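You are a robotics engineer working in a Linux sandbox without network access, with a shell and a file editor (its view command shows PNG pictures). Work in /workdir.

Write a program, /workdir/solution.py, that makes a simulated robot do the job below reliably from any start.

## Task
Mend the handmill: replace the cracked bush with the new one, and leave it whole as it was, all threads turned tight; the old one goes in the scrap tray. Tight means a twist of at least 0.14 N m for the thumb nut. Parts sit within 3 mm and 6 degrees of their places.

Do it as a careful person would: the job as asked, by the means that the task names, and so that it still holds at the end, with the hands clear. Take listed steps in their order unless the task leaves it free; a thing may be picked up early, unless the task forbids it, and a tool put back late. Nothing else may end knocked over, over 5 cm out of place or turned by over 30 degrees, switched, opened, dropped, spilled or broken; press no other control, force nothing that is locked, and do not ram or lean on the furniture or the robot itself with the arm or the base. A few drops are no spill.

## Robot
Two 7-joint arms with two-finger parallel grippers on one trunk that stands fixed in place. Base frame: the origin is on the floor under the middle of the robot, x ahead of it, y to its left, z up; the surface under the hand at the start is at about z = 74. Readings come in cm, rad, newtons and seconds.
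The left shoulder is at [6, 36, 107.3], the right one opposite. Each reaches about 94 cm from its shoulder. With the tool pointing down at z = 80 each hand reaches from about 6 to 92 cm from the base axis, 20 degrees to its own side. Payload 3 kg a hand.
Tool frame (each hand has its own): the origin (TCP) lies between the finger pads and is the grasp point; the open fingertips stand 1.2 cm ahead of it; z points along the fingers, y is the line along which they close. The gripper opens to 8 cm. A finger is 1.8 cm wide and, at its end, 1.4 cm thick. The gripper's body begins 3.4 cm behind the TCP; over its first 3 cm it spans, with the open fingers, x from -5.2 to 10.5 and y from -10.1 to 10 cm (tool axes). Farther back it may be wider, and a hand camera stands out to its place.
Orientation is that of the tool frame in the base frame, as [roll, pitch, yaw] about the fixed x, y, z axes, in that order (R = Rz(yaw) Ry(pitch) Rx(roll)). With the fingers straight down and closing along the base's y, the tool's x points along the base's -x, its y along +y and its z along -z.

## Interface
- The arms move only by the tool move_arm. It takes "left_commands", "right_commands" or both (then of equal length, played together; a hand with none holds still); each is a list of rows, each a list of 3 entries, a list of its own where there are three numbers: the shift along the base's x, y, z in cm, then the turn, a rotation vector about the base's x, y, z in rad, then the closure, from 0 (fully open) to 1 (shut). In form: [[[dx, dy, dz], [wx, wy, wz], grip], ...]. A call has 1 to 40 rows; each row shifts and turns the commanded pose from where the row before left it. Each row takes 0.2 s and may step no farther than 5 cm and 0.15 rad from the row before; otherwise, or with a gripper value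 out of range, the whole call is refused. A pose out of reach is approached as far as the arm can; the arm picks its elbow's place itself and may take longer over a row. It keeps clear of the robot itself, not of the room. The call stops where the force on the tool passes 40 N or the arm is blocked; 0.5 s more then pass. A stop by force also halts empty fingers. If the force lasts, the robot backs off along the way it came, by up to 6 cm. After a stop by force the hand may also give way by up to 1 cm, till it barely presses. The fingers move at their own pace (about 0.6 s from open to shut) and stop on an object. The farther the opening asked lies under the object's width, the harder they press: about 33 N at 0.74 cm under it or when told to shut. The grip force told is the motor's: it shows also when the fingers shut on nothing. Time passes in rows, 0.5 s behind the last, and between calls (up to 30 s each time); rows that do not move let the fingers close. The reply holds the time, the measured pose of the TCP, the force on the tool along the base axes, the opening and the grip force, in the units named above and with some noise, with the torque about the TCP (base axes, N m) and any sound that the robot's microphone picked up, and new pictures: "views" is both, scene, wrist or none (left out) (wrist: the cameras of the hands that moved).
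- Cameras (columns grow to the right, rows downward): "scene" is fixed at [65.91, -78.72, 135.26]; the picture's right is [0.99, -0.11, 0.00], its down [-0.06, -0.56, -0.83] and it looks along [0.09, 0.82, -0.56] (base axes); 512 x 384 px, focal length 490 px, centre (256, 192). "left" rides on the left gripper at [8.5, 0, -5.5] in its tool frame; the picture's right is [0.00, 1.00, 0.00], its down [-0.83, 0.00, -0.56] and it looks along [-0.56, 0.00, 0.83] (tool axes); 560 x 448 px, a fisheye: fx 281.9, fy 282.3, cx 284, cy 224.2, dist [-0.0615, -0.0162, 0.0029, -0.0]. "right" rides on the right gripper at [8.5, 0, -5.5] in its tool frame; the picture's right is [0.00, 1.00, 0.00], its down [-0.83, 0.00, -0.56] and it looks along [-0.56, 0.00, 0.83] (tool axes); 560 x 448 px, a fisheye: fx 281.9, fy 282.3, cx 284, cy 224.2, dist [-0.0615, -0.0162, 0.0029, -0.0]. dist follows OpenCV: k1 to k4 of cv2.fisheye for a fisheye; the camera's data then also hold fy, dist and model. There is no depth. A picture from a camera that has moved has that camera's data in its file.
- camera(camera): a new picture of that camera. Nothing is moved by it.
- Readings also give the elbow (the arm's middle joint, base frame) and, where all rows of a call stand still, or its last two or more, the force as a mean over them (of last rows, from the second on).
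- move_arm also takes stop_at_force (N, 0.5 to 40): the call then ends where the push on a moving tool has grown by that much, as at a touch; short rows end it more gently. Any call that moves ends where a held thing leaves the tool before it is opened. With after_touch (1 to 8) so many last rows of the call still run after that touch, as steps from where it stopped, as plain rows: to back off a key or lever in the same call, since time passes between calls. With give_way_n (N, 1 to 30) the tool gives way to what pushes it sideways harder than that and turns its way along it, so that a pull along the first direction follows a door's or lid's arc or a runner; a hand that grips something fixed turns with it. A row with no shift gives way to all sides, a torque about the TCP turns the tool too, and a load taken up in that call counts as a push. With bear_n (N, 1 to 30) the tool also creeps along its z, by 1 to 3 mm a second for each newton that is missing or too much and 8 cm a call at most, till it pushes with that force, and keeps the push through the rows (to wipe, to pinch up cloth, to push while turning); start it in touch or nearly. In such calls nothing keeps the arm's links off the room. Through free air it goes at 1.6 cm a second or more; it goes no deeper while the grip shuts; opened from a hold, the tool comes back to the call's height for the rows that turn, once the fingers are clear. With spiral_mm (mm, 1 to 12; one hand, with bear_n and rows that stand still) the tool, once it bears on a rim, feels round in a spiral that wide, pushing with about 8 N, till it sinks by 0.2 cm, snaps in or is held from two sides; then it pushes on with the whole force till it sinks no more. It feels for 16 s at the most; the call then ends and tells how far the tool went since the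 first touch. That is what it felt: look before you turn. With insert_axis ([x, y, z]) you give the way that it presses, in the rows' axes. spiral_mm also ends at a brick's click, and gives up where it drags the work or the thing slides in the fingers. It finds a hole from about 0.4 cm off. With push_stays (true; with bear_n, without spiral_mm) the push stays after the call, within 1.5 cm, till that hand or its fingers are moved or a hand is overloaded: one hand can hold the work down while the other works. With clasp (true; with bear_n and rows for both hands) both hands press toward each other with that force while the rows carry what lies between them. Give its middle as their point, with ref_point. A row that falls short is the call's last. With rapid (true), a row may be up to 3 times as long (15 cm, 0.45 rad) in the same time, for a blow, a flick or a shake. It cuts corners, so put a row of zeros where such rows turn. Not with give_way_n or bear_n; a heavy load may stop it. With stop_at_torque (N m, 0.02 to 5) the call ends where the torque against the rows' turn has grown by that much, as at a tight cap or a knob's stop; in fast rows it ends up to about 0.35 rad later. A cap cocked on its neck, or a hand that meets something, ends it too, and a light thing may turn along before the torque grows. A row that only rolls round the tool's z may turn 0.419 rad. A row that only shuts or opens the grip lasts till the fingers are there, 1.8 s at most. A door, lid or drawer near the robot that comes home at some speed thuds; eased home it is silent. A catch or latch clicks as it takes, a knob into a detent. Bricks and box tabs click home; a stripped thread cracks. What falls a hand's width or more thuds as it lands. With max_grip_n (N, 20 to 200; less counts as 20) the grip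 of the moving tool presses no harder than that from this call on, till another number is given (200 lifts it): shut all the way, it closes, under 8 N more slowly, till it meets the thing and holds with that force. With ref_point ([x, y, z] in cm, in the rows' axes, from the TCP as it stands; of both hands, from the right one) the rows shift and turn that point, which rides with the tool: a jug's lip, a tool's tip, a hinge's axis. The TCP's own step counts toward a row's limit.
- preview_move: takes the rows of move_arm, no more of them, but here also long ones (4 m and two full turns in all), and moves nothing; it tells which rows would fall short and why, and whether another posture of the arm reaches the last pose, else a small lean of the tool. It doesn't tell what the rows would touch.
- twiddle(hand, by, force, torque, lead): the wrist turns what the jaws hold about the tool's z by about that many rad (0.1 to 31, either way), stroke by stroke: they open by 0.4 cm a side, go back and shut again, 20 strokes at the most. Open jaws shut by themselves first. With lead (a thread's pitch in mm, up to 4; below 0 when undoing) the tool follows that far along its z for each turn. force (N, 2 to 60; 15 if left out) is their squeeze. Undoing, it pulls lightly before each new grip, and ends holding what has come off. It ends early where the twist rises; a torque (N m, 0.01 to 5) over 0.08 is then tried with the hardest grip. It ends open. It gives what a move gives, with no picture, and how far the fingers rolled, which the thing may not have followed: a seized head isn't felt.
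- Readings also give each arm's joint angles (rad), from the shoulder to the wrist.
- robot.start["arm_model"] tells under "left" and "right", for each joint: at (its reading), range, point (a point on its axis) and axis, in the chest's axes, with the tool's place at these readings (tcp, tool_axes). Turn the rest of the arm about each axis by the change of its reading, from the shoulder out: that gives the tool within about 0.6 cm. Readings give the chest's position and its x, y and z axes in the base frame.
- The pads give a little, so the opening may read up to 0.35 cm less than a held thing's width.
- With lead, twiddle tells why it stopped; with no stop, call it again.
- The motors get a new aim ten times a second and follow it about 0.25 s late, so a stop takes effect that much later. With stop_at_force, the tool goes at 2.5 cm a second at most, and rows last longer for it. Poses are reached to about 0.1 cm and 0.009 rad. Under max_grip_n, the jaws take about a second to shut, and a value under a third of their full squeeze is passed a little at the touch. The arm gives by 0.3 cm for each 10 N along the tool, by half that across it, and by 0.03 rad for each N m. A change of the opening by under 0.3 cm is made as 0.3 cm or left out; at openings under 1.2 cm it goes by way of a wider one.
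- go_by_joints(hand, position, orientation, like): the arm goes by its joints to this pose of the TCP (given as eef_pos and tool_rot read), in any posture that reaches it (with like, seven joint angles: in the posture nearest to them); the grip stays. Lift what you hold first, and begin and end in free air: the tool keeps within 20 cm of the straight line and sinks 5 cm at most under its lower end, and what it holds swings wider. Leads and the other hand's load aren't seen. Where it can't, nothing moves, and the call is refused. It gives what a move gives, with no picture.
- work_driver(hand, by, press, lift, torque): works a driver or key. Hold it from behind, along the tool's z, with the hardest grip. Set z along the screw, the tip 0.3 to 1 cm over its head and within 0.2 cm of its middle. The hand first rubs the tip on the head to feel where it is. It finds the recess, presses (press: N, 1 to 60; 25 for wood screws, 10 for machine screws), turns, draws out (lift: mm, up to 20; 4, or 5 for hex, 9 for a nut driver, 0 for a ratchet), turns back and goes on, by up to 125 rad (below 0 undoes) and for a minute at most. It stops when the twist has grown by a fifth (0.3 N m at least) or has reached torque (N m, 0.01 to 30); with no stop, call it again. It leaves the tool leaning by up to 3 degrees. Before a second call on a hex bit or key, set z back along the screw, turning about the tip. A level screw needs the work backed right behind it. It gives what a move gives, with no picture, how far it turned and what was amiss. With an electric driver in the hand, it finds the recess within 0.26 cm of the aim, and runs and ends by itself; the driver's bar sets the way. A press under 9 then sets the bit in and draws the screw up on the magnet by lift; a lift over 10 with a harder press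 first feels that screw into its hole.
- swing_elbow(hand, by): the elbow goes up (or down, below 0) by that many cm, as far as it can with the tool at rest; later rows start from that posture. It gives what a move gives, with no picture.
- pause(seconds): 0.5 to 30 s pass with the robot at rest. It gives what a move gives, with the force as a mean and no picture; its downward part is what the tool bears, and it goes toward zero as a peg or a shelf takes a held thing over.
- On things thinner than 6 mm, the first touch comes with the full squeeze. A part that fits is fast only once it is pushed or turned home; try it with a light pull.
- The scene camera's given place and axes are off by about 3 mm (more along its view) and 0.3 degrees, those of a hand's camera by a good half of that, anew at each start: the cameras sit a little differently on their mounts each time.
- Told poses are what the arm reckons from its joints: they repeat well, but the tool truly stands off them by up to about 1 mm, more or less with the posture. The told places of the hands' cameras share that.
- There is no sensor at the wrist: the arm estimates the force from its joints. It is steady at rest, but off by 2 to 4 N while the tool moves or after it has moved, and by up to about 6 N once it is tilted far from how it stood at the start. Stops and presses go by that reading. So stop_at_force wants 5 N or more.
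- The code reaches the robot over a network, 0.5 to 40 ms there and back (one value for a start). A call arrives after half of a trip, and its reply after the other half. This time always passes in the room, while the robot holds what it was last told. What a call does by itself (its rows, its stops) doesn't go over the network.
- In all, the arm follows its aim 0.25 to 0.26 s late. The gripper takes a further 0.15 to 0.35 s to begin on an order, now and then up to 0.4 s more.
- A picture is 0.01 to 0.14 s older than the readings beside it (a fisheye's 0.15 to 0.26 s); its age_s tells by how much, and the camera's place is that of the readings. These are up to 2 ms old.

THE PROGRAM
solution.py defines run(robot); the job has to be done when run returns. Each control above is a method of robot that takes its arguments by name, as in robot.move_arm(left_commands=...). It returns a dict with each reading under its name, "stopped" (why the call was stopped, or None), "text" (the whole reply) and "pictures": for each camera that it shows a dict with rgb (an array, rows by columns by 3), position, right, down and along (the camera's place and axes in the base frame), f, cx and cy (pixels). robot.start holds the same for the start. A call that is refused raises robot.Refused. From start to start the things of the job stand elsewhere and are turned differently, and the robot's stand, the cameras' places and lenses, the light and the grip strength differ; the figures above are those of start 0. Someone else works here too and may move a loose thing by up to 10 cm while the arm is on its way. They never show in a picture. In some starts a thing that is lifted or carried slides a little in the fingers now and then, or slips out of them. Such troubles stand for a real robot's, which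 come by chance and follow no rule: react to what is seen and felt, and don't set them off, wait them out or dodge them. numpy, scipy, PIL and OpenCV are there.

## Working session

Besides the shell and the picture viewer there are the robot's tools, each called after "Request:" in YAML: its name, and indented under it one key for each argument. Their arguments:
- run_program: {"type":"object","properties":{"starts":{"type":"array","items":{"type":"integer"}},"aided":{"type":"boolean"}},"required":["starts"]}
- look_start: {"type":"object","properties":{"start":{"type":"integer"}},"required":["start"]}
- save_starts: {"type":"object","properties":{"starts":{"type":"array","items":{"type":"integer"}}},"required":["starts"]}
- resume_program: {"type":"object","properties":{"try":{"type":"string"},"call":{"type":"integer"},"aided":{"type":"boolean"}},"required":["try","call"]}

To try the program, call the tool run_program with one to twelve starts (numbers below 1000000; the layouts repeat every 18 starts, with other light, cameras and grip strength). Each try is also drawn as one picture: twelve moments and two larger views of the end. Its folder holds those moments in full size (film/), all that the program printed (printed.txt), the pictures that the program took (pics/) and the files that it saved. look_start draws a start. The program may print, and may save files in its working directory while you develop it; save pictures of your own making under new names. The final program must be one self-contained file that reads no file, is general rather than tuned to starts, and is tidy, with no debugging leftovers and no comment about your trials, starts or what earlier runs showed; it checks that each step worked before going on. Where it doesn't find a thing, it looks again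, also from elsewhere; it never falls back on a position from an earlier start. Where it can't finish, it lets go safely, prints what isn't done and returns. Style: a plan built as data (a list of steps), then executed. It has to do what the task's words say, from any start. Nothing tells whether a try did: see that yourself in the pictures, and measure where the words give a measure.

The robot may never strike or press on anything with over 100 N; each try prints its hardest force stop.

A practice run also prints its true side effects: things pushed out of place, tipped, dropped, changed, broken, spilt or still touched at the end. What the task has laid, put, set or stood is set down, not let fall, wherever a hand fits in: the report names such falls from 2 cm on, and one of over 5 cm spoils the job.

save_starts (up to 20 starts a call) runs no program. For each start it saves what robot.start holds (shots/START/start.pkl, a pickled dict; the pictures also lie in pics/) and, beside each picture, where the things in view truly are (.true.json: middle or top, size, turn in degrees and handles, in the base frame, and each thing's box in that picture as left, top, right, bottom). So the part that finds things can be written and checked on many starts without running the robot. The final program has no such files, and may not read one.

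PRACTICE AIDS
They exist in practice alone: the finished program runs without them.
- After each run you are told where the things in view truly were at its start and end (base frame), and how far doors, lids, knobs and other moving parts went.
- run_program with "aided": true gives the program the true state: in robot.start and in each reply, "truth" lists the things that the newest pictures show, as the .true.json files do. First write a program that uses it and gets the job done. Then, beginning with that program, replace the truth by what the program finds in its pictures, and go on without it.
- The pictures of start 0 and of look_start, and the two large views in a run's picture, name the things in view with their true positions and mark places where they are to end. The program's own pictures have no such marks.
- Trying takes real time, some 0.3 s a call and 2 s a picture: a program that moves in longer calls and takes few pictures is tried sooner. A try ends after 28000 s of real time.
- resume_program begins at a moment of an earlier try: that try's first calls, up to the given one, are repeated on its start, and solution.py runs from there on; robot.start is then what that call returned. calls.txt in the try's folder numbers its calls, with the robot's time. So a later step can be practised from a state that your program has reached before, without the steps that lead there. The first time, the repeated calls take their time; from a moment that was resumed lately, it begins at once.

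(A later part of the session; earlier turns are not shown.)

```bash
cd /workdir && cat src/a_shapes.py src/d_arm.py
```

```text
"""Mends the handmill: swaps its cracked bush for the new one and puts it together again.

Lengths are in cm and angles in degrees. Parts are found by their colours, then measured by
fitting the edges of their shapes to pictures from the hand cameras.
"""
import functools
import itertools
import math
from collections import namedtuple

import cv2
import numpy as np
from scipy import ndimage
from scipy.spatial.transform import Rotation

TABLE = 74.0
UP = np.array([0.0, 0.0, 1.0])


# ---------------------------------------------------------------- geometry

def unit(v):
    return v / np.maximum(np.linalg.norm(v, axis=-1, keepdims=True), 1e-9)


def wrap(angle):
    return (angle + 180.0) % 360.0 - 180.0


def heading(v):
    return math.degrees(math.atan2(v[1], v[0]))


def towards(angle):
    return np.array([math.cos(math.radians(angle)), math.sin(math.radians(angle)), 0.0])


def angle_between(a, b):
    return math.degrees(math.acos(np.clip(unit(a) @ unit(b), -1.0, 1.0)))


def turn(vector):
    return Rotation.from_rotvec(vector, degrees=True).as_matrix()


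def turn_onto(a, b):
    """The shortest turn that takes direction a to direction b."""
    axis = np.cross(a, b)
    return turn(angle_between(a, b) * (unit(axis) if np.linalg.norm(axis) > 1e-6 else np.eye(3)[0]))


def frame(origin=(0, 0, 0), axes=np.eye(3)):
    pose = np.eye(4)
    pose[:3, :3], pose[:3, 3] = axes, origin
    return pose


def inverse(pose):
    return frame(-pose[:3, :3].T @ pose[:3, 3], pose[:3, :3].T)


def apply(pose, points):
    return np.asarray(points, float) @ pose[:3, :3].T + pose[:3, 3]


def lean(pose):
    """How far a pose's z axis stands off the vertical."""
    return angle_between(pose[:3, 2], UP)


def level_distance(a, b):
    return np.linalg.norm((np.asarray(a) - b)[..., :2], axis=-1)


def grid(reach, step):
    """Level offsets that fill a disc."""
    ticks = np.arange(-round(reach / step), round(reach / step) + 1) * step
    return np.array([(x, y, 0.0) for x in ticks for y in ticks if math.hypot(x, y) <= reach + 1e-6])


# ---------------------------------------------------------------- shapes

class Solid:
    """An upright drum (one half width) or block (two) in the frame of a part."""

    def __init__(self, half, low, high, x=0.0, y=0.0):
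        self.round = np.isscalar(half)
        self.half = np.append(np.broadcast_to(half, 2), (high - low) / 2)
        self.middle = np.array([x, y, (low + high) / 2])

    def distance(self, points):
        q = np.abs(points - self.middle)
        if self.round:
            q = np.stack([np.hypot(q[:, 0], q[:, 1]), q[:, 2]], 1) - self.half[1:]
        else:
            q = q - self.half
        return np.linalg.norm(np.maximum(q, 0), axis=1) + np.minimum(q.max(axis=1), 0)

    def hides(self, eye, points, shrink):
        """Which of the points lie behind this solid as seen from the eye."""
        half, start = self.half - shrink, eye - self.middle
        ray = points - eye + 1e-9
        ends = np.sort([(-half - start) / ray, (half - start) / ray], axis=0)
        enter, leave = ends[0].max(axis=1), ends[1].min(axis=1)
        if self.round:
            a, b = (ray[:, :2] ** 2).sum(axis=1), ray[:, :2] @ start[:2]
            root = np.sqrt(np.maximum(b * b - a * (start[:2] @ start[:2] - half[0] ** 2), 0))
            enter, leave = np.maximum(enter, (-b - root) / a), np.minimum(leave, (-b + root) / a)
        return np.maximum(enter, 0) < np.minimum(leave, 1)

    def lowest(self, pose):
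        slope = np.abs(pose[2, :3])
        if self.round:
            slope = np.array([math.hypot(*slope[:2]), 0.0, slope[2]])
        return apply(pose, self.middle)[2] - slope @ self.half

    def skin(self, step=0.6):
        ticks = [np.linspace(-h, h, int(2 * h / step) + 2) for h in self.half]
        q = np.array(list(itertools.product(*ticks)))
        q = q[np.isclose(np.abs(q), self.half).any(axis=1)]
        if self.round:
            radius = np.abs(q[:, :2]).max(axis=1, keepdims=True)
            q[:, :2] = unit(q[:, :2]) * radius
        return q + self.middle


def ring(radius, z, shade=0, x=0.0):
    """Edge points of a circle: rows of place, direction and shade (1: darker inside, 0: either)."""
    a = np.linspace(0, 2 * math.pi, int(14 + 9 * radius), endpoint=False)
    c, s, zero = np.cos(a), np.sin(a), np.zeros_like(a)
    return np.stack([x + radius * c, radius * s, z + zero, -s, c, zero, shade + zero], 1)


def line(start, end, shade=0):
    start, end = np.array(start, float), np.array(end, float)
    count = int(3 + 2 * np.linalg.norm(end - start))
    return np.array([[*(start + (end - start) * (i + 0.5) / count), *unit(end - start), shade]
                     for i in range(count)])


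def rectangle(half_x, half_y, z, shade=0, corner=0.0):
    sides = [((half_x, corner - half_y), (half_x, half_y - corner)),
             ((half_x - corner, half_y), (corner - half_x, half_y))]
    return np.vstack([line((s * a[0], s * a[1], z), (s * b[0], s * b[1], z), shade)
                      for a, b in sides for s in (1, -1)])


class Shape:
    """A part with its origin under its middle: the solids it fills and the edges it shows."""

    def __init__(self, solids, edges=(), flanks=()):
        self.solids, self.flanks = solids, flanks
        self.fixed_edges = np.vstack(edges) if edges else np.zeros((0, 7))
        self.height = max(s.middle[2] + s.half[2] for s in solids)
        self.middle = solids[0].middle

    def skin(self):
        return np.vstack([s.skin() for s in self.solids] + [self.fixed_edges[:, :3]])

    def lowest(self, pose):
        return min(s.lowest(pose) for s in self.solids)

    def distance(self, points):
        return np.min([s.distance(points) for s in self.solids], axis=0)

    def hides(self, eye, points, shrink=0.0):
        return np.any([s.hides(eye, points, shrink) for s in self.solids], axis=0)

    def edges(self, eye):
        """The edges that face the eye, with the outlines of the round flanks."""
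        found = [self.fixed_edges]
        for radius, low, high, x in self.flanks:
            away = eye[:2] - (x, 0)
            spread = math.degrees(math.acos(min(1.0, radius / max(np.linalg.norm(away), 1e-6))))
            for side in (-spread, spread):
                foot = towards(heading(away) + side) * radius + (x, 0, 0)
                found.append(line(foot + low * UP, foot + high * UP))
        found = np.vstack(found)
        return found[~self.hides(eye, found[:, :3], shrink=0.04)]


PLATEAU = 5.0
NUT_SEAT = 9.9
THREAD_START = 10.7
SPINDLE_TIP = 11.2
PITCH = 0.125
PEG_OFFSET = 4.2
TRAY_FLOOR = 0.4

BED = Shape([Solid(9.0, 0, 3.6), Solid(5.9, 3.6, PLATEAU), Solid(0.4, PLATEAU, SPINDLE_TIP)],
            [ring(8.98, 4.37, 1), ring(8.05, 4.73, 1)])
RUNNER = Shape([Solid(5.45, 0, 4.2), Solid((1.12, 4.17), 4.2, 4.8), Solid(1.05, 4.2, 10.9, x=PEG_OFFSET)],
               [ring(5.57, 3.78), ring(3.06, 4.21, 1), ring(0.435, 4.8), rectangle(1.12, 4.17, 4.8)],
               [(1.05, 4.6, 10.2, PEG_OFFSET)])
RUNNER_STONE = Shape(RUNNER.solids[:1], [ring(5.57, 3.78), ring(3.06, 4.21, 1)])
RUNNER_WOOD = Shape(RUNNER.solids[1:])
NUT = Shape([Solid(1.43, 0.74, 2.1), Solid(0.95, 0, 0.74)],
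            [ring(1.43, 2.1), ring(1.43, 0.74), ring(0.95, 0), ring(0.395, 2.1), ring(0.395, 0)],
            [(1.43, 0.74, 2.1, 0), (0.95, 0, 0.74, 0)])
BUSH = Shape([Solid(1.243, 0, 3.6)],
             [ring(1.243, 3.6), ring(1.243, 0), ring(0.42, 3.6), ring(0.42, 0)],
             [(1.243, 0, 3.6, 0)])
TRAY = Shape([Solid((5.7, 4.2), 0, TRAY_FLOOR)], [rectangle(5.95, 4.46, 2.15, corner=0.8)])
TRAY_BULK = Shape([Solid((6.0, 4.5), 0, 2.2)])


@functools.lru_cache(maxsize=None)
def hand_shape(gap, whole=True):
    """The gripper in its tool frame; if not whole, only what its own camera can see of it."""
    solids = [Solid((2.0, 10.4), -10.0, -3.35)]
    for side in (1, -1):
        solids += [Solid((0.9, 0.7), -0.8, 1.2, y=side * (gap / 2 + 0.7)),
                   Solid((1.1, 1.2), -3.4, -0.6, y=side * (gap / 2 + 1.4))]
    if whole:
        solids += [Solid((1.8, 1.8), -10.0, -4.5, x=-3.6), Solid((4.7, 2.8), -11.0, -4.7, x=6.5),
                   Solid(6.5, -28.0, -10.0)]
    return Shape(solids)


# grip: where the fingers take the standing part; seat: its height above the table on the spindle;
# mouth: how far above its foot its bore begins; rests: the leans that it can come to rest in.
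Part = namedtuple('Part', 'shape grip width seat mouth rests')
PARTS = {
    'thumb nut': Part(NUT, (0, 0, 1.55), 2.8, THREAD_START, 0.0, (0, 56, 90, 180)),
    'runner': Part(RUNNER, (PEG_OFFSET, 0, 8.2), 2.1, PLATEAU, 3.6, (0, 12, 24)),
    'cracked bush': Part(BUSH, (0, 0, 3.2), 2.4, PLATEAU, 0.0, (0, 90)),
    'new bush': Part(BUSH, (0, 0, 3.2), 2.4, PLATEAU, 0.0, (0, 90)),
}
SHAPES = {'bed': BED, 'tray': TRAY, **{name: part.shape for name, part in PARTS.items()}}


# ---------------------------------------------------------------- the arms

class Trouble(Exception):
    """A step didn't go as planned; it may work when it is begun again."""


def down(yaw, tilt=0.0):
    """Tool axes with the fingers down and the camera behind them as seen along yaw; tilt lowers the camera."""
    return turn(yaw * UP) @ turn([0, -tilt, 0]) @ np.diag([-1.0, 1.0, -1.0])


def raised(pose, height):
    return frame(height * UP) @ pose


def spun(pose, angle):
    return frame(pose[:3, 3], turn(angle * UP) @ pose[:3, :3])


class Arm:
    """One arm: its readings, the pose it is told to hold, and what it can reach."""

    WRIST_BEHIND, WRIST_ASIDE, WRIST_RADIUS, LENGTH = 20.7, 8.8, 6.2, 71.9

    def __init__(self, robot, side):
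        self.robot, self.side = robot, side
        self.sign = 1 if side == 'left' else -1
        self.shoulder = np.array([6.0, 36.0 * self.sign, 107.3])
        self.home = frame([40, 44 * self.sign, 108], down(0))
        self.reply = robot.start
        self.aim, self.opening = self.pose, 8.0
        self.mount, self.calibrated = np.zeros(6), False

    def reading(self, name):
        return np.array(self.reply[f'{self.side}_{name}'], float)

    @property
    def pose(self):
        return frame(self.reading('eef_pos'), Rotation.from_euler('xyz', self.reading('tool_rot')).as_matrix())

    @property
    def gap(self):
        return float(self.reading('finger_gap'))

    def outward(self, tool):
        return heading(tool[:3, 3] - self.shoulder)

    def twist(self, tool):
        """The tool's yaw as an angle from the middle of the last joint's range."""
        return wrap(heading(tool[:3, 1]) - 90 - self.outward(tool) + 45 * self.sign)

    def wrist(self, tool):
        along = tool[:3, 2]
        behind = tool[:3, 3] - self.WRIST_BEHIND * along
        back = self.shoulder - behind
        return behind + self.WRIST_ASIDE * unit(back - (back @ along) * along)

    def reaches(self, tool, spare=0.8):
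        stretch = np.linalg.norm(self.wrist(tool) - self.shoulder)
        return 28 < stretch < self.LENGTH - spare and abs(self.twist(tool)) < 152

    def clearance(self, tool, gap, cloud, load=None, floor=TABLE):
        """The least distance of hand, wrist, forearm and load from the floor and the cloud's points."""
        hand, wrist = hand_shape(round(gap, 1)), self.wrist(tool)
        least = min(hand.lowest(tool), wrist[2] - self.WRIST_RADIUS) - floor
        forearm = unit(self.shoulder - wrist)
        beside = cloud - wrist
        beside -= np.clip(beside @ forearm, 0, 35)[:, None] * forearm
        least = min(least, np.linalg.norm(beside, axis=1).min(initial=99) - self.WRIST_RADIUS)
        near = apply(inverse(tool), cloud)
        near = near[np.abs(near[:, :2]).max(axis=1) < 16]
        if len(near):
            least = min(least, hand.distance(near).min())
        if load:
            least = min(least, load.shape.lowest(tool @ load.pose) - floor,
                        load.shape.distance(apply(inverse(load.pose), near)).min(initial=99))
        return least

    def between(self, start, end, share):
        """A pose on the way from start to end; the hand turns the way its last joint allows."""
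        yaws = [self.twist(tool) + self.outward(tool) - 45 * self.sign for tool in (start, end)]
        first, last = (turn(-yaw * UP) @ tool[:3, :3] for yaw, tool in zip(yaws, (start, end)))
        slant = turn(share * Rotation.from_matrix(last @ first.T).as_rotvec(degrees=True)) @ first
        place = start[:3, 3] + share * (end[:3, 3] - start[:3, 3])
        return frame(place, turn((yaws[0] + share * (yaws[1] - yaws[0])) * UP) @ slant)

    def way(self, start, end, step=4.0, swing=7.5):
        """Poses from start to end, at most a step and a swing apart."""
        turned = sum(np.degrees(Rotation.from_matrix(a[:3, :3] @ b[:3, :3].T).magnitude()) for a, b in
                     itertools.pairwise(self.between(start, end, share) for share in np.linspace(0, 1, 5)))
        count = max(1, math.ceil(max(np.linalg.norm(end[:3, 3] - start[:3, 3]) / step, turned / swing)))
        return [self.between(start, end, (i + 1) / count) for i in range(count)]

    def rows(self, poses, openings):
        """The rows that lead through the poses, and the pose that the arm is told after them."""
        rows, aim = [], self.aim
        for pose, opening in zip(poses, openings):
            shift = np.round(pose[:3, 3] - aim[:3, 3], 2)
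            swing = np.round(Rotation.from_matrix(pose[:3, :3] @ aim[:3, :3].T).as_rotvec(), 3)
            rows.append([shift.tolist(), swing.tolist(), round(1 - opening / 8, 3)])
            aim = frame(aim[:3, 3] + shift, turn(np.degrees(swing)) @ aim[:3, :3])
        return rows, aim

    def follow(self, poses, openings=None, **options):
        """Moves through the poses; returns why the move was stopped, or None."""
        openings = openings or [self.opening] * len(poses)
        for first in range(0, len(poses), 40):
            rows, aim = self.rows(poses[first:first + 40], openings[first:first + 40])
            try:
                self.reply = self.robot.move_arm(**{f'{self.side}_commands': rows}, **options)
            except self.robot.Refused as refusal:
                raise Trouble('a move was refused: %s' % refusal) from refusal
            self.opening = openings[first + len(rows) - 1]
            short = 'out of reach' in self.reply['text'] or np.linalg.norm((self.pose - aim)[:3, 3]) > 1.5
            stopped = self.reply['stopped'] or ('the arm fell short' if short else None)
            self.aim = self.pose if stopped else aim
            if stopped:
                return stopped
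        return None

    def go(self, pose, step=4.0, swing=7.5, **options):
        return self.follow(self.way(self.aim, pose, step, swing), **options)

    def feel(self, height, force=7.0, step=0.25):
        """Moves straight up or down by this much; returns whether something was touched."""
        return bool(self.go(raised(self.aim, height), step, stop_at_force=force))

    def settle(self, pose, point=(0, 0, 0)):
        """Corrects the aim until the readings show a point of the tool's frame where the pose has it."""
        for gain in (0.8, 0.55, 0.4):
            error = apply(pose, point) - apply(self.pose, point)
            if np.linalg.norm(error[:2]) < 0.06 and abs(error[2]) < 0.12:
                return
            self.go(frame(gain * error) @ self.aim, step=1.0)

    def set_fingers(self, opening):
        self.follow([self.aim], [opening])

    def previews_well(self, poses):
        """Whether the arm could go through all these poses from where it stands."""
        stops = [pose for start, end in itertools.pairwise([self.aim, *poses]) for pose in self.way(start, end, 30, 40)]
        rows, _ = self.rows(stops, [self.opening] * len(stops))
        try:
            return 'every row is in reach' in self.robot.preview_move(**{f'{self.side}_commands': rows[:40]})['text']
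        except self.robot.Refused:
            return False

    def look(self):
        """Lets the hand come to rest and takes a picture with its camera."""
        self.follow([self.aim] * 2, views='wrist')
        picture = self.reply['pictures'].get(self.side) or self.robot.camera(camera=self.side)['pictures'][self.side]
        return View(picture, self.mount, Thing(hand_shape(round(self.gap, 1), False), self.pose))
```

```bash
cd /workdir && cat src/b_view.py src/c_find.py dev/harness.py dev/drops.py dev/lib.py dev/mock.py
```

```text
# ---------------------------------------------------------------- pictures

Thing = namedtuple('Thing', 'shape pose')


class View:
    """A picture and its camera. The mount (a shift and a turn) corrects the camera's told place."""

    def __init__(self, picture, mount=None, hand=None):
        u, _, vt = np.linalg.svd(np.array([picture['right'], picture['down'], picture['along']], float))
        self.told = frame(picture['position'], (u @ vt).T)
        self.mount = np.zeros(6) if mount is None else mount
        self.hand = hand
        self.focal = np.array([picture['f'], picture.get('fy', picture['f'])])
        self.centre = np.array([picture['cx'], picture['cy']])
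        self.fisheye = picture['dist'] if picture.get('model') == 'fisheye' else None
        self.rgb = cv2.GaussianBlur(np.asarray(picture['rgb'], np.float32), (0, 0), 0.7)

    @property
    def pose(self):
        return self.told @ frame(self.mount[:3], turn(self.mount[3:]))

    def project(self, points):
        q = apply(inverse(self.pose), points)
        if self.fisheye is None:
            return q[..., :2] / np.maximum(q[..., 2:], 1e-3) * self.focal + self.centre
        angle = np.minimum(np.arctan2(np.linalg.norm(q[..., :2], axis=-1, keepdims=True), q[..., 2:]), 1.5)
        bent = angle * np.polyval([*self.fisheye[::-1], 1.0], angle ** 2)
        return unit(q[..., :2]) * bent * self.focal + self.centre

    def on_level(self, pixels, height):
        """Where the rays through these pixels meet a level plane."""
        flat = (np.asarray(pixels, float) - self.centre) / self.focal
        if self.fisheye is not None:
            angle = bent = np.linalg.norm(flat, axis=-1, keepdims=True)
            for _ in range(12):
                angle = np.minimum(bent / np.polyval([*self.fisheye[::-1], 1.0], angle ** 2), 1.5)
            flat = unit(flat) * np.tan(angle)
        rays = np.concatenate([flat, np.ones_like(flat[..., :1])], -1) @ self.pose[:3, :3].T
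        return self.pose[:3, 3] + rays * (height - self.pose[2, 3]) / np.minimum(rays[..., 2:], -0.05)

    def shows(self, points, things=()):
        """Which points lie in the picture and behind neither the hand nor one of the things."""
        pixels = self.project(points)
        seen = ((pixels > 3) & (pixels < np.array(self.rgb.shape[1::-1]) - 4)).all(axis=1)
        if self.fisheye is not None:
            seen &= np.linalg.norm((pixels - self.centre) / self.focal, axis=1) < 0.96
        for thing in [*things, *([self.hand] if self.hand else [])]:
            local = inverse(thing.pose)
            seen &= ~thing.shape.hides(apply(local, self.pose[:3, 3]), apply(local, points))
        return seen

    def colours(self, pixels):
        flat = pixels.reshape(-1, 2)
        found = [ndimage.map_coordinates(self.rgb[..., c], flat.T[::-1], order=1, mode='nearest') for c in range(3)]
        return np.stack(found, 1).reshape(*pixels.shape[:-1], 3)


# ---------------------------------------------------------------- fitting shapes to edges

OPPONENT = np.array([[0.45, 0.4, 0.15], [1.3, -1.3, 0.0], [0.0, 0.7, -0.7]]).T


def contrast(inner, outer, shade):
    """How much of an edge there is between two colours; 1 is a plain one."""
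    change = (outer - inner) @ OPPONENT / (0.5 * (outer + inner) @ OPPONENT[:, :1] + 25.0) / 0.12
    return np.where(change[..., 0] * shade >= 0, np.linalg.norm(change, axis=-1), 0.0)


def outline(shape, pose, view, others):
    """The shape's edges that a view shows: places in the shape's frame, normals in the picture, shades."""
    edges = shape.edges(apply(inverse(pose), view.pose[:3, 3]))
    edges = edges[view.shows(apply(pose, edges[:, :3]), others)]
    points = apply(pose, edges[:, :3])
    along = unit(view.project(points + 0.05 * edges[:, 3:6] @ pose[:3, :3].T) - view.project(points))
    return edges[:, :3], np.stack([-along[:, 1], along[:, 0]], 1), edges[:, 6]


def nearest_edges(view, pixels, normals, shades, reach):
    """For each point, how far along its normal the picture's edge lies, and how plain it is."""
    steps = np.arange(-reach - 1.5, reach + 1.6, 0.5)
    aside = np.array([-1.5, 0.0, 1.5])[:, None, None, None] * (normals @ [[0, 1], [-1, 0]])[:, None]
    colours = view.colours(pixels[:, None] + steps[:, None] * normals[:, None] + aside).mean(axis=0)
    level = np.broadcast_to(colours.mean(axis=1, keepdims=True), colours[:, 4:].shape)
    half = (colours[:, 4:] - colours[:, :-4]) / 2
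    strength = contrast(level - half, level + half, shades[:, None])
    before, peak, after, steps = strength[:, :-2], strength[:, 1:-1], strength[:, 2:], steps[3:-3]
    merit = ((peak >= before) & (peak > after)) * np.minimum(peak, 1.5) * np.exp(-(steps / reach) ** 2)
    best = np.arange(len(pixels)), merit.argmax(axis=1)
    bend = np.maximum(2 * peak[best] - before[best] - after[best], 1e-6)
    offsets = steps[best[1]] + 0.25 * np.clip((after[best] - before[best]) / bend, -1, 1)
    return offsets, np.minimum(peak[best], 1.0) * (merit[best] > 0)


def nudged(shape, pose, step):
    """The pose shifted along, and turned about, its own axes through the shape's middle."""
    return pose @ frame(shape.middle + step[:3], turn(step[3:6])) @ frame(-shape.middle)


def fit(shape, pose, views, doubt, others=(), mount_doubt=None, reaches=(6, 4, 3, 2, 2)):
    """Draws a pose onto the edges in the views; returns it with the share of its edges that were met.

    doubt tells how far the three shifts and three turns may be off. With mount_doubt, the mount
    that the views share is fitted too.
    """
    mount = views[0].mount
    doubt = np.concatenate([doubt, np.zeros(6) if mount_doubt is None else mount_doubt])
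    free = np.flatnonzero(doubt)
    state = np.concatenate([np.zeros(6), mount])

    def pixels(trial, seen):
        mount[:] = trial[6:]
        moved = nudged(shape, pose, trial)
        return [view.project(apply(moved, points)) for view, (points, _, _) in zip(views, seen)]

    for reach in reaches:
        seen = [outline(shape, nudged(shape, pose, state), view, others) for view in views]
        normals = np.vstack([s[1] for s in seen])
        if len(normals) < 15:
            return pose, 0.0
        now = pixels(state, seen)
        offsets, plain = np.hstack([nearest_edges(view, at, *s[1:], reach) for view, at, s in zip(views, now, seen)])
        slopes = np.stack([((np.vstack(pixels(state + 0.01 * np.eye(12)[i], seen)) - np.vstack(now)) * normals)
                           .sum(axis=1) / 0.01 for i in free], 1)
        step = np.zeros(len(free))
        for _ in range(6):
            weights = 0.5 * plain ** 2 / (1 + ((offsets - slopes @ step) / (0.25 * reach)) ** 2) ** 2
            step = np.linalg.solve(slopes.T @ (weights[:, None] * slopes) + np.diag(doubt[free] ** -2.0),
                                   slopes.T @ (weights * offsets) - state[free] / doubt[free] ** 2)
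        state[free] += step
        mount[:] = state[6:]
    met = plain * np.exp(-(offsets - slopes @ step) ** 2 / 2)
    return nudged(shape, pose, state), float(met.mean())


def scan(shape, pose, views, shifts, others=(), width=1.5):
    """For each shift of the pose, how plain the edges are that the shape's outline would lie on."""
    total, count = np.zeros(len(shifts)), 0
    for view in views:
        points, normals, shades = outline(shape, pose, view, others)
        pixels = view.project(apply(pose, points) + shifts[:, None])
        strength = contrast(view.colours(pixels - width * normals), view.colours(pixels + width * normals), shades)
        total, count = total + np.minimum(strength / 1.5, 1.0).sum(axis=1), count + len(points)
    return total / max(count, 15)


# ---------------------------------------------------------------- finding things by colour

CELL = 0.5
CELLS = np.stack(np.meshgrid(np.arange(20, 130, CELL), np.arange(-75, 75, CELL), [TABLE], indexing='ij'), -1)[:, :, 0]


def cell_of(point):
    index = np.round((np.asarray(point)[..., :2] - CELLS[0, 0, :2]) / CELL).astype(int)
    return tuple(np.moveaxis(np.clip(index, 0, np.array(CELLS.shape[:2]) - 1), -1, 0))


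def distances(mask):
    """For each cell, how far it is to the nearest marked one."""
    return ndimage.distance_transform_edt(~mask) * CELL if mask.any() else np.full(mask.shape, 999.0)


def solid_part(mask, radius):
    """The mask without its specks and thin strips."""
    return distances(distances(~mask) > radius) <= radius


def largest(mask):
    labels, count = ndimage.label(mask)
    return labels == 1 + np.argmax(np.bincount(labels.ravel())[1:]) if count else mask


def disc_sum(values, radius):
    disc = cv2.getStructuringElement(cv2.MORPH_ELLIPSE, (2 * int(radius / CELL) + 1,) * 2)
    return cv2.filter2D(values.astype(float), -1, disc.astype(float))


def peaks(values, least, apart, most):
    top = (values == ndimage.maximum_filter(values, int(apart / CELL))) & (values > least)
    return sorted(map(tuple, np.argwhere(top)), key=lambda cell: -values[cell])[:most]


def tones(colours):
    """Brightness, redness and yellowness, as logarithms."""
    red, green, blue = np.moveaxis(np.log(colours + 8.0), -1, 0)
    return np.stack([red, red - green, green - blue], -1)


class Chart:
    """A view laid out over the table's cells, its tones taken against those of the table."""

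    def __init__(self, view, height, things=()):
        self.view, self.points = view, CELLS + np.multiply.outer(height, UP)
        flat = self.points.reshape(-1, 3)
        self.seen = view.shows(flat).reshape(CELLS.shape[:2])
        self.open = distances(~view.shows(flat, things).reshape(CELLS.shape[:2])) > 0.8
        found = tones(view.colours(view.project(self.points)))
        middle = self.open & (np.abs(CELLS[..., 0] - 65) < 25) & (np.abs(CELLS[..., 1]) < 40)
        self.table_tone = np.median(found[middle] if middle.any() else found.reshape(-1, 3), axis=0)
        self.bright, self.red, self.yellow = np.moveaxis(found - self.table_tone, -1, 0)
        bright, red, yellow = (ndimage.gaussian_filter(t, 1.0) for t in (self.bright, self.red, self.yellow))
        self.bare = largest(solid_part(self.seen & (bright > -1.0) & (np.abs(red) < 0.07) & (yellow > -0.25), 1.5))


def table_top(charts):
    """The cells within the outline of the table."""
    bare = np.any([chart.bare for chart in charts], axis=0)
    top = np.zeros(bare.shape, np.uint8)
    if bare.any():
        cv2.fillConvexPoly(top, cv2.convexHull(np.argwhere(bare)[:, ::-1].astype(np.int32)), 1)
    return top > 0


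def clutter(charts, table):
    """The cells under and behind large things that are no part of the job."""
    bare = np.any([chart.bare for chart in charts], axis=0)
    return solid_part(np.any([chart.open for chart in charts], axis=0) & ~bare & table, 2.5)


def dark_rounds(charts, allowed):
    """Places of discs as wide as the bed stone that are darker than the bare table around them."""
    merit = 0.0
    for chart in charts:
        bare, light, seen = (disc_sum(values, 15.0) - disc_sum(values, 10.0)
                             for values in (chart.bare, chart.bare * chart.bright, chart.seen))
        dark = disc_sum(chart.seen * chart.bright, 8.5) / disc_sum(np.ones(allowed.shape), 8.5)
        merit = merit + np.clip(light / np.maximum(bare, 1) - dark, 0, 1) * (bare / np.maximum(seen, 300)) ** 2
    return [CELLS[cell] for cell in peaks(merit * allowed / len(charts), 0.1, 15, 3)]


def red_patch(chart, allowed):
    """The pose of the largest red patch, or None."""
    patch = largest(chart.seen & allowed & (chart.red > 0.4))
    if patch.sum() * CELL ** 2 < 40:
        return None
    corners = cv2.boxPoints(cv2.minAreaRect(CELLS[patch][:, :2].astype(np.float32)))
    long_side = max(corners[1] - corners[0], corners[2] - corners[1], key=np.linalg.norm)
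    return frame([*corners.mean(axis=0), TABLE], turn(heading(long_side) * UP))


def warm_spots(chart, usable, in_tray):
    """A map of small spots of wood or brass: redder than table and stone, less red than the tray."""
    red = np.where(in_tray, np.median(chart.red[in_tray]) - chart.red - 0.2, chart.red) if in_tray.any() else chart.red
    red = np.where(usable, np.clip(red, -0.03, 0.25), 0.0)
    around = cv2.medianBlur((red * 500 + 100).astype(np.uint8), 27) / 500 - 0.2
    return ndimage.gaussian_filter(np.where(usable, red - around, 0.0), 1.5)


def best_fit(shape, guesses, views, shifts, doubt, others, keep=3, reaches=(5, 3, 2, 2)):
    """Scans each guess over the shifts and fits the likeliest ones; returns the best pose and its share."""
    scanned = []
    for guess in guesses:
        merits = scan(shape, guess, views, shifts, others)
        scanned.append((merits.max(), frame(shifts[merits.argmax()]) @ guess))
    scanned.sort(key=lambda found: -found[0])
    fits = [fit(shape, pose, views, doubt, others, reaches=reaches) for _, pose in scanned[:keep]]
    return max(fits, key=lambda found: found[1])


# ======================= dev harness =======================
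import time, pickle, traceback
np.set_printoptions(precision=2, suppress=True, linewidth=220)
_LOG = open('log.txt', 'w'); _S = dict(clock=0.0, truth={}, n=0); _REC = []
_NAMES = {'bed': 'bed stone', 'runner': 'runner stone', 'tray': 'scrap tray'}
_print = print
def log(*a): _print('%6.1f' % _S['clock'], '#%d' % _S['n'], *a, file=_LOG, flush=True)
def print(*a):
    log('>>>', *a)
    if a[0] == '   ' or a[0].startswith(('Not', 'Done')): _print('%.0f' % _S['clock'], *[str(x)[:45].strip() for x in a])
def _note(r):
    t = r.get('truth')
    if r.get('pictures'):
        _S['fresh'] = set()
        for x in t or []:
            if 'centre' in x: _S['truth'][x['name']] = x; _S['fresh'].add(x['name'])
    if 'clock' in r: _S['clock'] = r['clock']
class _Robot:
    def __init__(s, r): s._r = r; s.start = r.start; s.Refused = r.Refused; _note(r.start)
    def __getattr__(s, k):
        def call(**kw):
            r = getattr(s._r, k)(**kw); _S['n'] += 1; _note(r)
            if k == 'move_arm':
                h = 'left' if 'left_commands' in kw else 'right'
                extra = [x for x in r['text'].split('\n') if not x.startswith(('left_', 'right_', 'clock', 'chest', 'pictures')) and 'joints allow' not in x and x != r['stopped']]
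                log('     mv', h[0], len(kw[h + '_commands']), {a: b for a, b in kw.items() if 'comm' not in a} or '', r[h + '_eef_pos'], 'F', r[h + '_wrist_force'], 'Tz', r[h + '_ft_torque'][2], 'gap', r[h + '_finger_gap'], (r['stopped'] or '')[:100], extra or '')
            if k == 'preview_move' and 'every' not in r['text']: log('     preview', r['text'][:160])
            return r
        return call
def _vs(name, pose):
    t = _S['truth'].get(_NAMES.get(name, name))
    if t is None or pose is None: return ''
    c = apply(pose, [0, 0, {'bed': 5.6, 'tray': 1.1, 'runner': 5.45}.get(name, SHAPES[name].height / 2)])
    return 'est %s lean %.1f yaw %.0f | err %s tilt %s yaw %s%s' % (c, lean(pose), heading(pose[:3, 0]), c - t['centre'], t['tilt'], t['yaw'], '' if t['name'] in _S['fresh'] else ' (stale)')
def _tool(t): return '%s yaw %.0f slant %.0f%s' % (t[:3, 3], wrap(heading(t[:3, 1]) - 90), angle_between(t[:3, 2], -UP), ' camdown' if t[2, 0] < -0.02 else '')
def _hook(cls, name, tell):
    f = getattr(cls, name); static = isinstance(cls.__dict__[name], staticmethod)
    def g(*a, **k):
        t0 = time.process_time(); r = f(*a, **k); dt = time.process_time() - t0
        m = tell(r, *a, **k)
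        if m is not None: log(name, m, '(%.1fs)' % dt if dt > 1 else '')
        return r
    setattr(cls, name, staticmethod(g) if static else g)
_bf = best_fit
def best_fit(*a, **k):
    r = _bf(*a, **k); _S['share'] = r[1]; return r
_look = Arm.look
def _look2(s):
    v = _look(s); v.n = _S['n']
    _REC.append(dict(n=_S['n'], side=s.side, mount=s.mount.copy(), tool=s.pose, gap=s.gap, poses=dict(_J[0].scene.poses), missing=set(_J[0].scene.missing), load=_J[0].load and (_J[0].load.name, _J[0].load.pose), truth={k: _S['truth'][k] for k in _S['fresh']}))
    return v
Arm.look = _look2
_J = []; _init = Job.__init__
def _init2(s, r): _init(s, r); _J.append(s)
Job.__init__ = _init2
_hook(Scene, 'measure', lambda r, s, n, *a: '%s q%.2f %s' % (n, r[1], _vs(n, r[0])))
_hook(Scene, 'identify', lambda r, s, n, p, v: '%s at %s q%.2f %s' % (n, p, r[1], _vs(n, r[0])))
_hook(Scene, 'spots', lambda r, s, v, n, near: '%s %s' % (n, [p.round(0).tolist() for p in r]))
_hook(Scene, 'find_bed', lambda r, *a: _vs('bed', r)); _hook(Scene, 'find_tray', lambda r, *a: _vs('tray', r))
_hook(Scene, 'turn_runner', lambda r, *a: 'q%.2f %s' % (r[1], _vs('runner', r[0])))
_hook(Job, 'measure_bed', lambda r, s, a: '%s %s %d views %s' % (a.side, a.mount, len(r or []), _vs('bed', s.scene.poses['bed'])))
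_hook(Job, 'measure_load', lambda r, s: '%s q%.2f inhand %s %s' % (s.load.name, _S['share'], s.load.pose[:3, 3], _vs(s.load.name, s.load.arm.pose @ s.load.pose)))
_hook(Job, 'slow_stroke', lambda r, a, m, o: '%s %s mean %.2f force %s' % (r[0], r[1], r[1].mean(), a.reading('finger_force')))
_hook(Job, 'looks_like', lambda r, *a: str(r)); _hook(Job, 'nut_height', lambda r, s, a: '%.2f q%.2f %s' % (r, _S['share'], _vs('thumb nut', s.scene.poses['thumb nut'])))
_hook(Planner, 'transfer', lambda r, s, n, g: '%s -> %s: %s' % (n, g, r and (r.arm.side, _tool(r.tool), round(r.cost))))
_hook(Planner, 'wrench', lambda r, s: '%s %s' % (r[0].side, _tool(r[1])))
_hook(Planner, 'route', lambda r, s, a, g, l=None: '%s to %s top %.1f' % (a.side, _tool(g), max(p[2, 3] for p in r)))
_run = run
def run(robot):
    try: (globals().get('scenario') or _run)(_Robot(robot))
    except Exception: log(traceback.format_exc()); _print(traceback.format_exc()[-600:])
    finally:
        sc = _J[0].scene
        pickle.dump(dict(rec=_REC, room=sc.room.astype(np.float16), fence=sc.fence.astype(np.float16)), open('rec.pkl', 'wb')); _LOG.close()


# ---- practice only: lets parts go at random moments to exercise the recovery
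_DROPS = dict(rate={'thumb nut': 0.035, 'runner': 0.015, 'cracked bush': 0.03, 'new bush': 0.03}, most={'thumb nut': 3, 'runner': 2, 'cracked bush': 2, 'new bush': 2})
_follow = Arm.follow
def _follow2(s, poses, openings=None, **o):
    job = _J[0]; load = job.load
    if 'rng' not in _DROPS: _DROPS['rng'] = np.random.default_rng(int(np.asarray(s.robot.start['pictures']['scene']['rgb']).sum()) + _DROPS.get('seed', 0))
    if load and load.arm is s and not openings and s.opening == 0 and _DROPS['most'][load.name] > 0 and not o and len(poses) > 4:
        hits = np.flatnonzero(_DROPS['rng'].random(len(poses)) < 1.6 * _DROPS['rate'][load.name])
        if len(hits):
            k = hits[0]; _DROPS['most'][load.name] -= 1
            part = (list(poses) + [poses[-1]] * 4)[:k + 4]
            _follow(s, part, [0.0] * k + [load.width + 0.9] * 4)
            _follow(s, [raised(s.aim, 1.5), raised(s.aim, 3.0), raised(s.aim, 4.5)], [load.width + 0.9] * 3); s.set_fingers(0.0)
            at = part[min(k + 2, len(part) - 1)] @ load.pose
            log('INJECTED drop', load.name, at[:3, 3], 'off axis %.1f' % level_distance(at[:3, 3], job.scene.poses['bed'][:3, 3]))
            return 'the held thing left the tool'
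    return _follow(s, poses, openings, **o)
Arm.follow = _follow2
import glob, pickle, sys, json
for f in sorted(glob.glob('/workdir/src/*.py')): exec(compile(open(f).read(), f, 'exec'))
def save(path, im): cv2.imwrite(path, np.ascontiguousarray(np.clip(im,0,255).astype(np.uint8)[:,:,::-1]))
def loadpic(path):
    p = json.load(open(path[:-4] + '.json')); p['rgb'] = cv2.imread(path)[:, :, ::-1].copy(); return p
def overlay(view, things, size=400, others=(), raw=None, pad=1.25, half=None):
    pts = [view.project(apply(t.pose, outline(t.shape, t.pose, view, [o for o in list(things)+list(others) if o is not t])[0])) for t in things]
    allp = np.vstack(pts)
    if not len(allp): allp = view.project(things[0].pose[:3,3][None])
    c = (allp.min(0)+allp.max(0))/2; h = half or max(20,(allp.max(0)-allp.min(0)).max()/2*pad); k = size/(2*h)
    M = np.array([[k,0,size/2-k*c[0]],[0,k,size/2-k*c[1]]])
    im = cv2.warpAffine(view.rgb if raw is None else raw, M, (size,size), flags=cv2.INTER_CUBIC)
    im = (255*(np.clip(im,0,255)/255.)**0.7).astype(np.uint8)
    for p,col in zip(pts,[(0,255,255),(255,0,255),(0,0,255),(0,255,0)]):
        for u in p: cv2.circle(im, tuple(np.round((M[:,:2]@u+M[:,2])*16).astype(int)), 18, col, -1, cv2.LINE_AA, 4)
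    return im
def label(im, s):
    im=np.ascontiguousarray(im); cv2.putText(im,s,(3,14),0,0.45,(0,0,0),3); cv2.putText(im,s,(3,14),0,0.45,(255,255,255),1); return im
def sheet(path, ims, cols):
    ims=list(ims)
    while len(ims)%cols: ims.append(np.zeros_like(ims[0]))
    save(path, np.vstack([np.hstack(ims[i:i+cols]) for i in range(0,len(ims),cols)]))
def log11(s): return pickle.load(open('/workdir/runs/011_start%d/log.pkl'%s,'rb'))
S11=[18,19,20,21,23,24,27,28,32,33,34,35]
np.set_printoptions(precision=2, suppress=True, linewidth=200)
def mkview(e, m=None):
    return View(e['pic'], m, Thing(hand_shape(e['gap'], False), frame(e['pos'], e['rot'])))
def tpose(T, name):
    t=T[name]; c=np.array(t['centre'],float); c[2]=t['foot_top_z'][0]
    return frame(c, turn(UP*t['yaw']))
exec(open('/workdir/dev/lib.py').read())
import time, os
class MockRobot:
    Refused=RuntimeError
    def __init__(s):
        s.start={}
        for h,p in (('left',[66.93,14.31,109.22]),('right',[48.67,-31,106.94])):
            s.start[h+'_eef_pos']=p; s.start[h+'_tool_rot']=[-3.1416,0,-3.1416]; s.start[h+'_finger_gap']=8.0
    def preview_move(s,**k): return {'text':'every row is in reach'}
def tl(t): return '%s yaw %.0f slant %.0f%s' % (t[:3, 3], wrap(heading(t[:3, 1]) - 90), angle_between(t[:3, 2], -UP), 'cd' if t[2, 0] < -0.02 else '')
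def scene_of(s):
    f='/workdir/tmp/scene%d.pkl'%s
    if not os.path.exists(f):
        L=log11(s); T=L[7]['truth']|L[1]['truth']|L[0]['truth']; vs=[mkview(e) for e in L[:2]]
        sc=Scene()
        sc.poses.update(bed=frame(tpose(T,'bed stone')[:3,3]),tray=tpose(T,'scrap tray')); sc.put('cracked bush',sc.on_axis(PLATEAU)); sc.put('thumb nut',sc.on_axis(NUT_SEAT))
        sc.runner_yaw=T['runner stone']['yaw']
        sc.put('runner',sc.on_axis(PLATEAU,sc.runner_yaw)); sc.put('new bush',tpose(T,'new bush')); sc.chart_table(vs)
        pickle.dump(sc.__dict__,open(f,'wb'))
    sc=Scene(); sc.__dict__.update(pickle.load(open(f,'rb'))); return sc
def job_of(s):
    j=Job(MockRobot()); j.scene=j.planner.scene=scene_of(s)
    for a in j.arms: a.aim=a.home
    return j
def timed(f,*a):
    t=time.time(); r=f(*a); return r,time.time()-t
def carry(j,name,goal):
    sc,pl=j.scene,j.planner
    for _ in range(4):
        if j.has_arrived(name,goal): return True
        slant=lean(sc.poses[name]); stages=[goal,'middle','table']
        if goal=='spindle' and slant>35: stages=['table']
        t0=time.time()
        stage,grip=next(((st,g) for st in stages if (g:=pl.transfer(name,st))),(None,None))
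        if grip is None: print('   NO GRIP',name,goal,'%.1fs'%(time.time()-t0)); return False
        t1=time.time()
        a=grip.arm
        if 'spindle' in (stage, sc.place_of(name)): a.calibrated=True
        for o in j.arms:
            if o is not a: o.aim=o.home
        r1=pl.route(a,raised(grip.tool,HOVER)); a.aim=grip.tool
        sc.put(name,grip.pose); src=sc.place_of(name)
        load=Load(a,name,inverse(grip.tool)@sc.poses.pop(name),grip.width)
        if src=='spindle': a.aim=raised(a.aim,SPINDLE_TIP+0.5-PARTS[name].seat-PARTS[name].mouth)
        c,end=pl.setting(load,stage,slant,a.aim[:3,3])
        r2=pl.route(a,raised(end@inverse(load.pose),pl.rise(name,stage) if stage=='spindle' else 4),load)
        a.aim=raised(end@inverse(load.pose),HOVER); ln=lean(end); target=end
        target=settled(name,target)
        sc.put(name,target)
        print('   %s->%s %s %s | end %s lean %.0f %s rows %d %d top %.0f  t %.1f+%.1f'%(name,stage,a.side,tl(grip.tool),end[:2,3],ln,tl(a.aim).split(']')[1],len(r1),len(r2),max(p[2,3] for p in r2),t1-t0,time.time()-t1))
def recorded(run, n=None):
    R=pickle.load(open('/workdir/runs/%s/rec.pkl'%run,'rb')); e=R['rec'][-1] if n is None else [r for r in R['rec'] if r['n']<=n][-1]
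    j=Job(MockRobot()); sc=j.scene
    sc.poses=dict(e['poses']); sc.missing=set(e['missing']); sc.room=R['room'].astype(float); sc.fence=R['fence'].astype(float)
    for a in j.arms: a.aim=a.home
    return j,R,e
def recview(run,e):
    f=[p for p in glob.glob('/workdir/runs/%s/pics/*_%s.png'%(run,e['side']))]; f.sort()
    for p in f:
        d=json.load(open(p[:-4]+'.json'))
        v=np.linalg.norm(np.array(d['position'])-apply(e['tool'],CAMERA))
        if v<0.8 and abs(int(os.path.basename(p).split('_')[0])-e['n'])<=1: return View(loadpic(p),e['mount'].copy(),Thing(hand_shape(round(e['gap'],1),False),e['tool']))
```

```bash
cd /workdir && for s in 36 37; do echo "=== $s"; grep -v "     mv\|route\|measure_load\| measure " runs/014_start$s/log.txt | cut -c1-210 | uniq | tail -n 45; done
```

```text
=== 36
 390.1 #135 >>>     the new bush slipped out of the fingers
 399.2 #140 spots new bush [[72.0, -32.0, 76.0], [62.0, -18.0, 80.0], [88.0, 16.0, 76.0], [66.0, -15.0, 76.0], [86.0, -22.0, 76.0], [75.0, -24.0, 76.0]] (1.7s)
 411.8 #144 spots new bush [[72.0, -32.0, 76.0], [64.0, -19.0, 76.0], [80.0, -24.0, 76.0]] (2.0s)
 411.8 #144 identify new bush at [ 72.  -31.5  75.5] q0.76 est [ 72.46 -31.59  75.87] lean 0.1 yaw 0 | err [-0.04  0.01  0.07] tilt 0 yaw 96.0 
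 411.8 #144 looks_like True 
 411.8 #145 transfer new bush -> spindle: ('right', '[ 72.46 -31.59  77.2 ] yaw 7 slant 0', 0) 
 434.7 #157 INJECTED drop new bush [ 76.05 -22.21  82.95] off axis 8.0
 434.7 #157 >>>     the new bush slipped out of the fingers
 443.8 #162 spots new bush [[76.0, -24.0, 76.0], [66.0, -14.0, 76.0], [89.0, 16.0, 76.0], [130.0, 14.0, 76.0], [86.0, -22.0, 76.0]] (1.7s)
 456.3 #166 spots new bush [[76.0, -24.0, 76.0], [66.0, -16.0, 76.0], [88.0, 16.0, 76.0], [83.0, -25.0, 76.0]] (1.7s)
 456.3 #166 identify new bush at [ 75.5 -24.5  75.5] q0.81 est [ 74.85 -26.08  75.84] lean 0.9 yaw 0 | err [0.05 0.02 0.04] tilt 0 yaw 99.0 (1.8s)
 456.3 #166 looks_like True 
 456.3 #167 transfer new bush -> spindle: ('right', '[ 74.88 -26.09  77.2 ] yaw 37 slant 0', 1) 
 493.9 #186 >>> put the runner back
 493.9 #187 transfer runner -> spindle: ('right', '[ 58.95 -10.91  82.2 ] yaw 21 slant 0', 2) 
 511.4 #197 INJECTED drop runner [ 78.92 -14.72  87.14] off axis 0.0
 511.4 #197 >>>     the runner slipped out of the fingers
 520.3 #202 spots runner [[82.0, -14.0, 79.0], [78.0, -16.0, 79.0], [80.0, -8.0, 79.0], [89.0, 20.0, 79.0], [67.0, -24.0, 79.0], [94.0, -20.0, 79.0]] (1.3s)
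 531.1 #206 spots runner [[80.0, -20.0, 79.0], [83.0, -14.0, 79.0], [85.0, -21.0, 79.0], [80.0, -8.0, 79.0], [89.0, 20.0, 79.0], [88.0, 6.0, 79.0], [80.0, 8.0, 79.0], [70.0, -26.0, 79.0]] (1.7s)
 531.1 #206 turn_runner q0.80 est [ 79.01 -14.75  84.45] lean 0.2 yaw 112 | err [ 0.01 -0.05 -0.05] tilt 0 yaw 112.0 
 531.1 #206 identify runner at [ 83. -14.  79.] q0.80 est [ 79.01 -14.75  84.45] lean 0.2 yaw 112 | err [ 0.01 -0.05 -0.05] tilt 0 yaw 112.0 (3.2s)
 531.1 #206 looks_like True 
 531.1 #206 >>> put the thumb nut back and turn it tight
 531.1 #207 transfer thumb nut -> spindle: ('right', '[65.96  2.95 75.55] yaw 31 slant 0', 0) 
 556.3 #219 INJECTED drop thumb nut [75.39 -9.88 91.67] off axis 6.0
 556.3 #219 >>>     the thumb nut slipped out of the fingers
 566.8 #224 spots thumb nut [[74.0, -6.0, 76.0], [92.0, 15.0, 76.0], [87.0, -7.0, 76.0], [72.0, -22.0, 76.0]] (1.7s)
 579.4 #228 spots thumb nut [[74.0, -6.0, 76.0], [88.0, 16.0, 76.0], [86.0, -6.0, 76.0], [64.0, -20.0, 76.0]] (1.4s)
 579.4 #228 identify thumb nut at [73.5 -6.5 75.5] q0.88 est [73.35 -6.13 75.4 ] lean 52.0 yaw 135 | err [ 0.05 -0.03  0.1 ] tilt 51 yaw -7.0 (3.0s)
 579.4 #228 looks_like True 
 579.4 #228 transfer thumb nut -> table: None (2.7s)
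 579.4 #228 >>>     no hand can take the thumb nut
 579.4 #228 transfer thumb nut -> table: None (2.8s)
 579.4 #228 >>>     no hand can take the thumb nut
 579.4 #228 transfer thumb nut -> table: None (2.8s)
 579.4 #228 >>>     no hand can take the thumb nut
 579.4 #228 transfer thumb nut -> table: None (2.8s)
 579.4 #228 >>>     no hand can take the thumb nut
 579.4 #228 transfer thumb nut -> table: None (2.8s)
 579.4 #228 >>>     no hand can take the thumb nut
 579.4 #228 transfer thumb nut -> table: None (3.4s)
 579.4 #228 >>>     no hand can take the thumb nut
 579.4 #228 transfer thumb nut -> table: None (2.8s)
 579.4 #228 >>>     no hand can take the thumb nut
 610.3 #230 >>> Not done: put the thumb nut back and turn it tight; take the hands away
=== 37
  48.6 #17 wrench right [ 81.01 -11.88  86.25] yaw 62 slant 0 
 189.7 #37 >>> lay the thumb nut aside
 202.5 #45 >>> lift off the runner
 202.5 #46 transfer runner -> table: ('right', '[82.88 -8.16 87.2 ] yaw -15 slant 8 camdown', 16) 
 230.0 #62 >>> put the cracked bush in the scrap tray
 230.0 #63 transfer cracked bush -> tray: ('right', '[ 80.94 -11.77  82.2 ] yaw 15 slant 0', 0) 
 257.9 #80 >>> put the new bush on the spindle
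 257.9 #81 transfer new bush -> spindle: ('right', '[ 58.24 -12.17  77.2 ] yaw 18 slant 0', 0) 
 276.4 #92 INJECTED drop new bush [ 80.92 -11.8   87.1 ] off axis 0.0
 276.4 #92 >>>     the new bush slipped out of the fingers
 285.2 #97 spots new bush [[72.0, 6.0, 76.0], [81.0, -12.0, 80.0], [84.0, -38.0, 76.0], [81.0, -34.0, 76.0], [90.0, -8.0, 76.0], [80.0, -22.0, 76.0], [84.0, -22.0, 76.0], [80.0, -18.0, 80.0]] (1.8s)
 297.6 #101 spots new bush [[70.0, -0.0, 76.0], [71.0, -7.0, 76.0], [84.0, -3.0, 76.0], [75.0, 14.0, 76.0], [76.0, 7.0, 76.0]] (1.9s)
 297.6 #101 identify new bush at [75.5  7.  75.5] q0.36 est [73.84  7.19 75.14] lean 87.9 yaw 89 | err [-7.06 18.99 -5.66] tilt 0 yaw 129.0 (1.7s)
 313.8 #105 spots new bush [[82.0, -14.0, 80.0], [83.0, -22.0, 76.0], [84.0, -38.0, 76.0], [82.0, -46.0, 76.0], [79.0, -41.0, 80.0], [106.0, 17.0, 76.0], [98.0, -44.0, 76.0]] (1.7s)
 313.8 #105 identify new bush at [ 84.  -38.   75.5] q0.52 est [ 82.78 -38.81  75.79] lean 3.6 yaw -0 | err [  1.88 -27.01  -5.01] tilt 0 yaw 129.0 (2.0s)
 313.8 #105 looks_like True 
 313.8 #105 transfer new bush -> spindle: None (8.6s)
 313.8 #105 transfer new bush -> middle: None (8.1s)
 313.8 #105 transfer new bush -> table: None (5.9s)
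 313.8 #105 >>>     no hand can take the new bush
 313.8 #105 transfer new bush -> spindle: None (8.4s)
 313.8 #105 transfer new bush -> middle: None (6.5s)
 313.8 #105 transfer new bush -> table: None (7.4s)
 313.8 #105 >>>     no hand can take the new bush
 313.8 #105 transfer new bush -> spindle: None (6.8s)
 313.8 #105 transfer new bush -> middle: None (5.6s)
 313.8 #105 transfer new bush -> table: None (6.5s)
 313.8 #105 >>>     no hand can take the new bush
 313.8 #105 transfer new bush -> spindle: None (7.4s)
 313.8 #105 transfer new bush -> middle: None (7.1s)
 313.8 #105 transfer new bush -> table: None (6.3s)
 313.8 #105 >>>     no hand can take the new bush
 313.8 #105 transfer new bush -> spindle: None (7.4s)
 313.8 #105 transfer new bush -> middle: None (6.7s)
 313.8 #105 transfer new bush -> table: None (6.5s)
 313.8 #105 >>>     no hand can take the new bush
 313.8 #105 transfer new bush -> spindle: None (7.0s)
 313.8 #105 transfer new bush -> middle: None (6.8s)
 313.8 #105 transfer new bush -> table: None (5.9s)
 313.8 #105 >>>     no hand can take the new bush
 313.8 #105 transfer new bush -> spindle: None (7.8s)
 313.8 #105 transfer new bush -> middle: None (5.8s)
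 313.8 #105 transfer new bush -> table: None (6.0s)
 313.8 #105 >>>     no hand can take the new bush
 350.0 #107 >>> Not done: put the new bush on the spindle; put the runner back; put the thumb nut back and turn it tight; take the hands away
```

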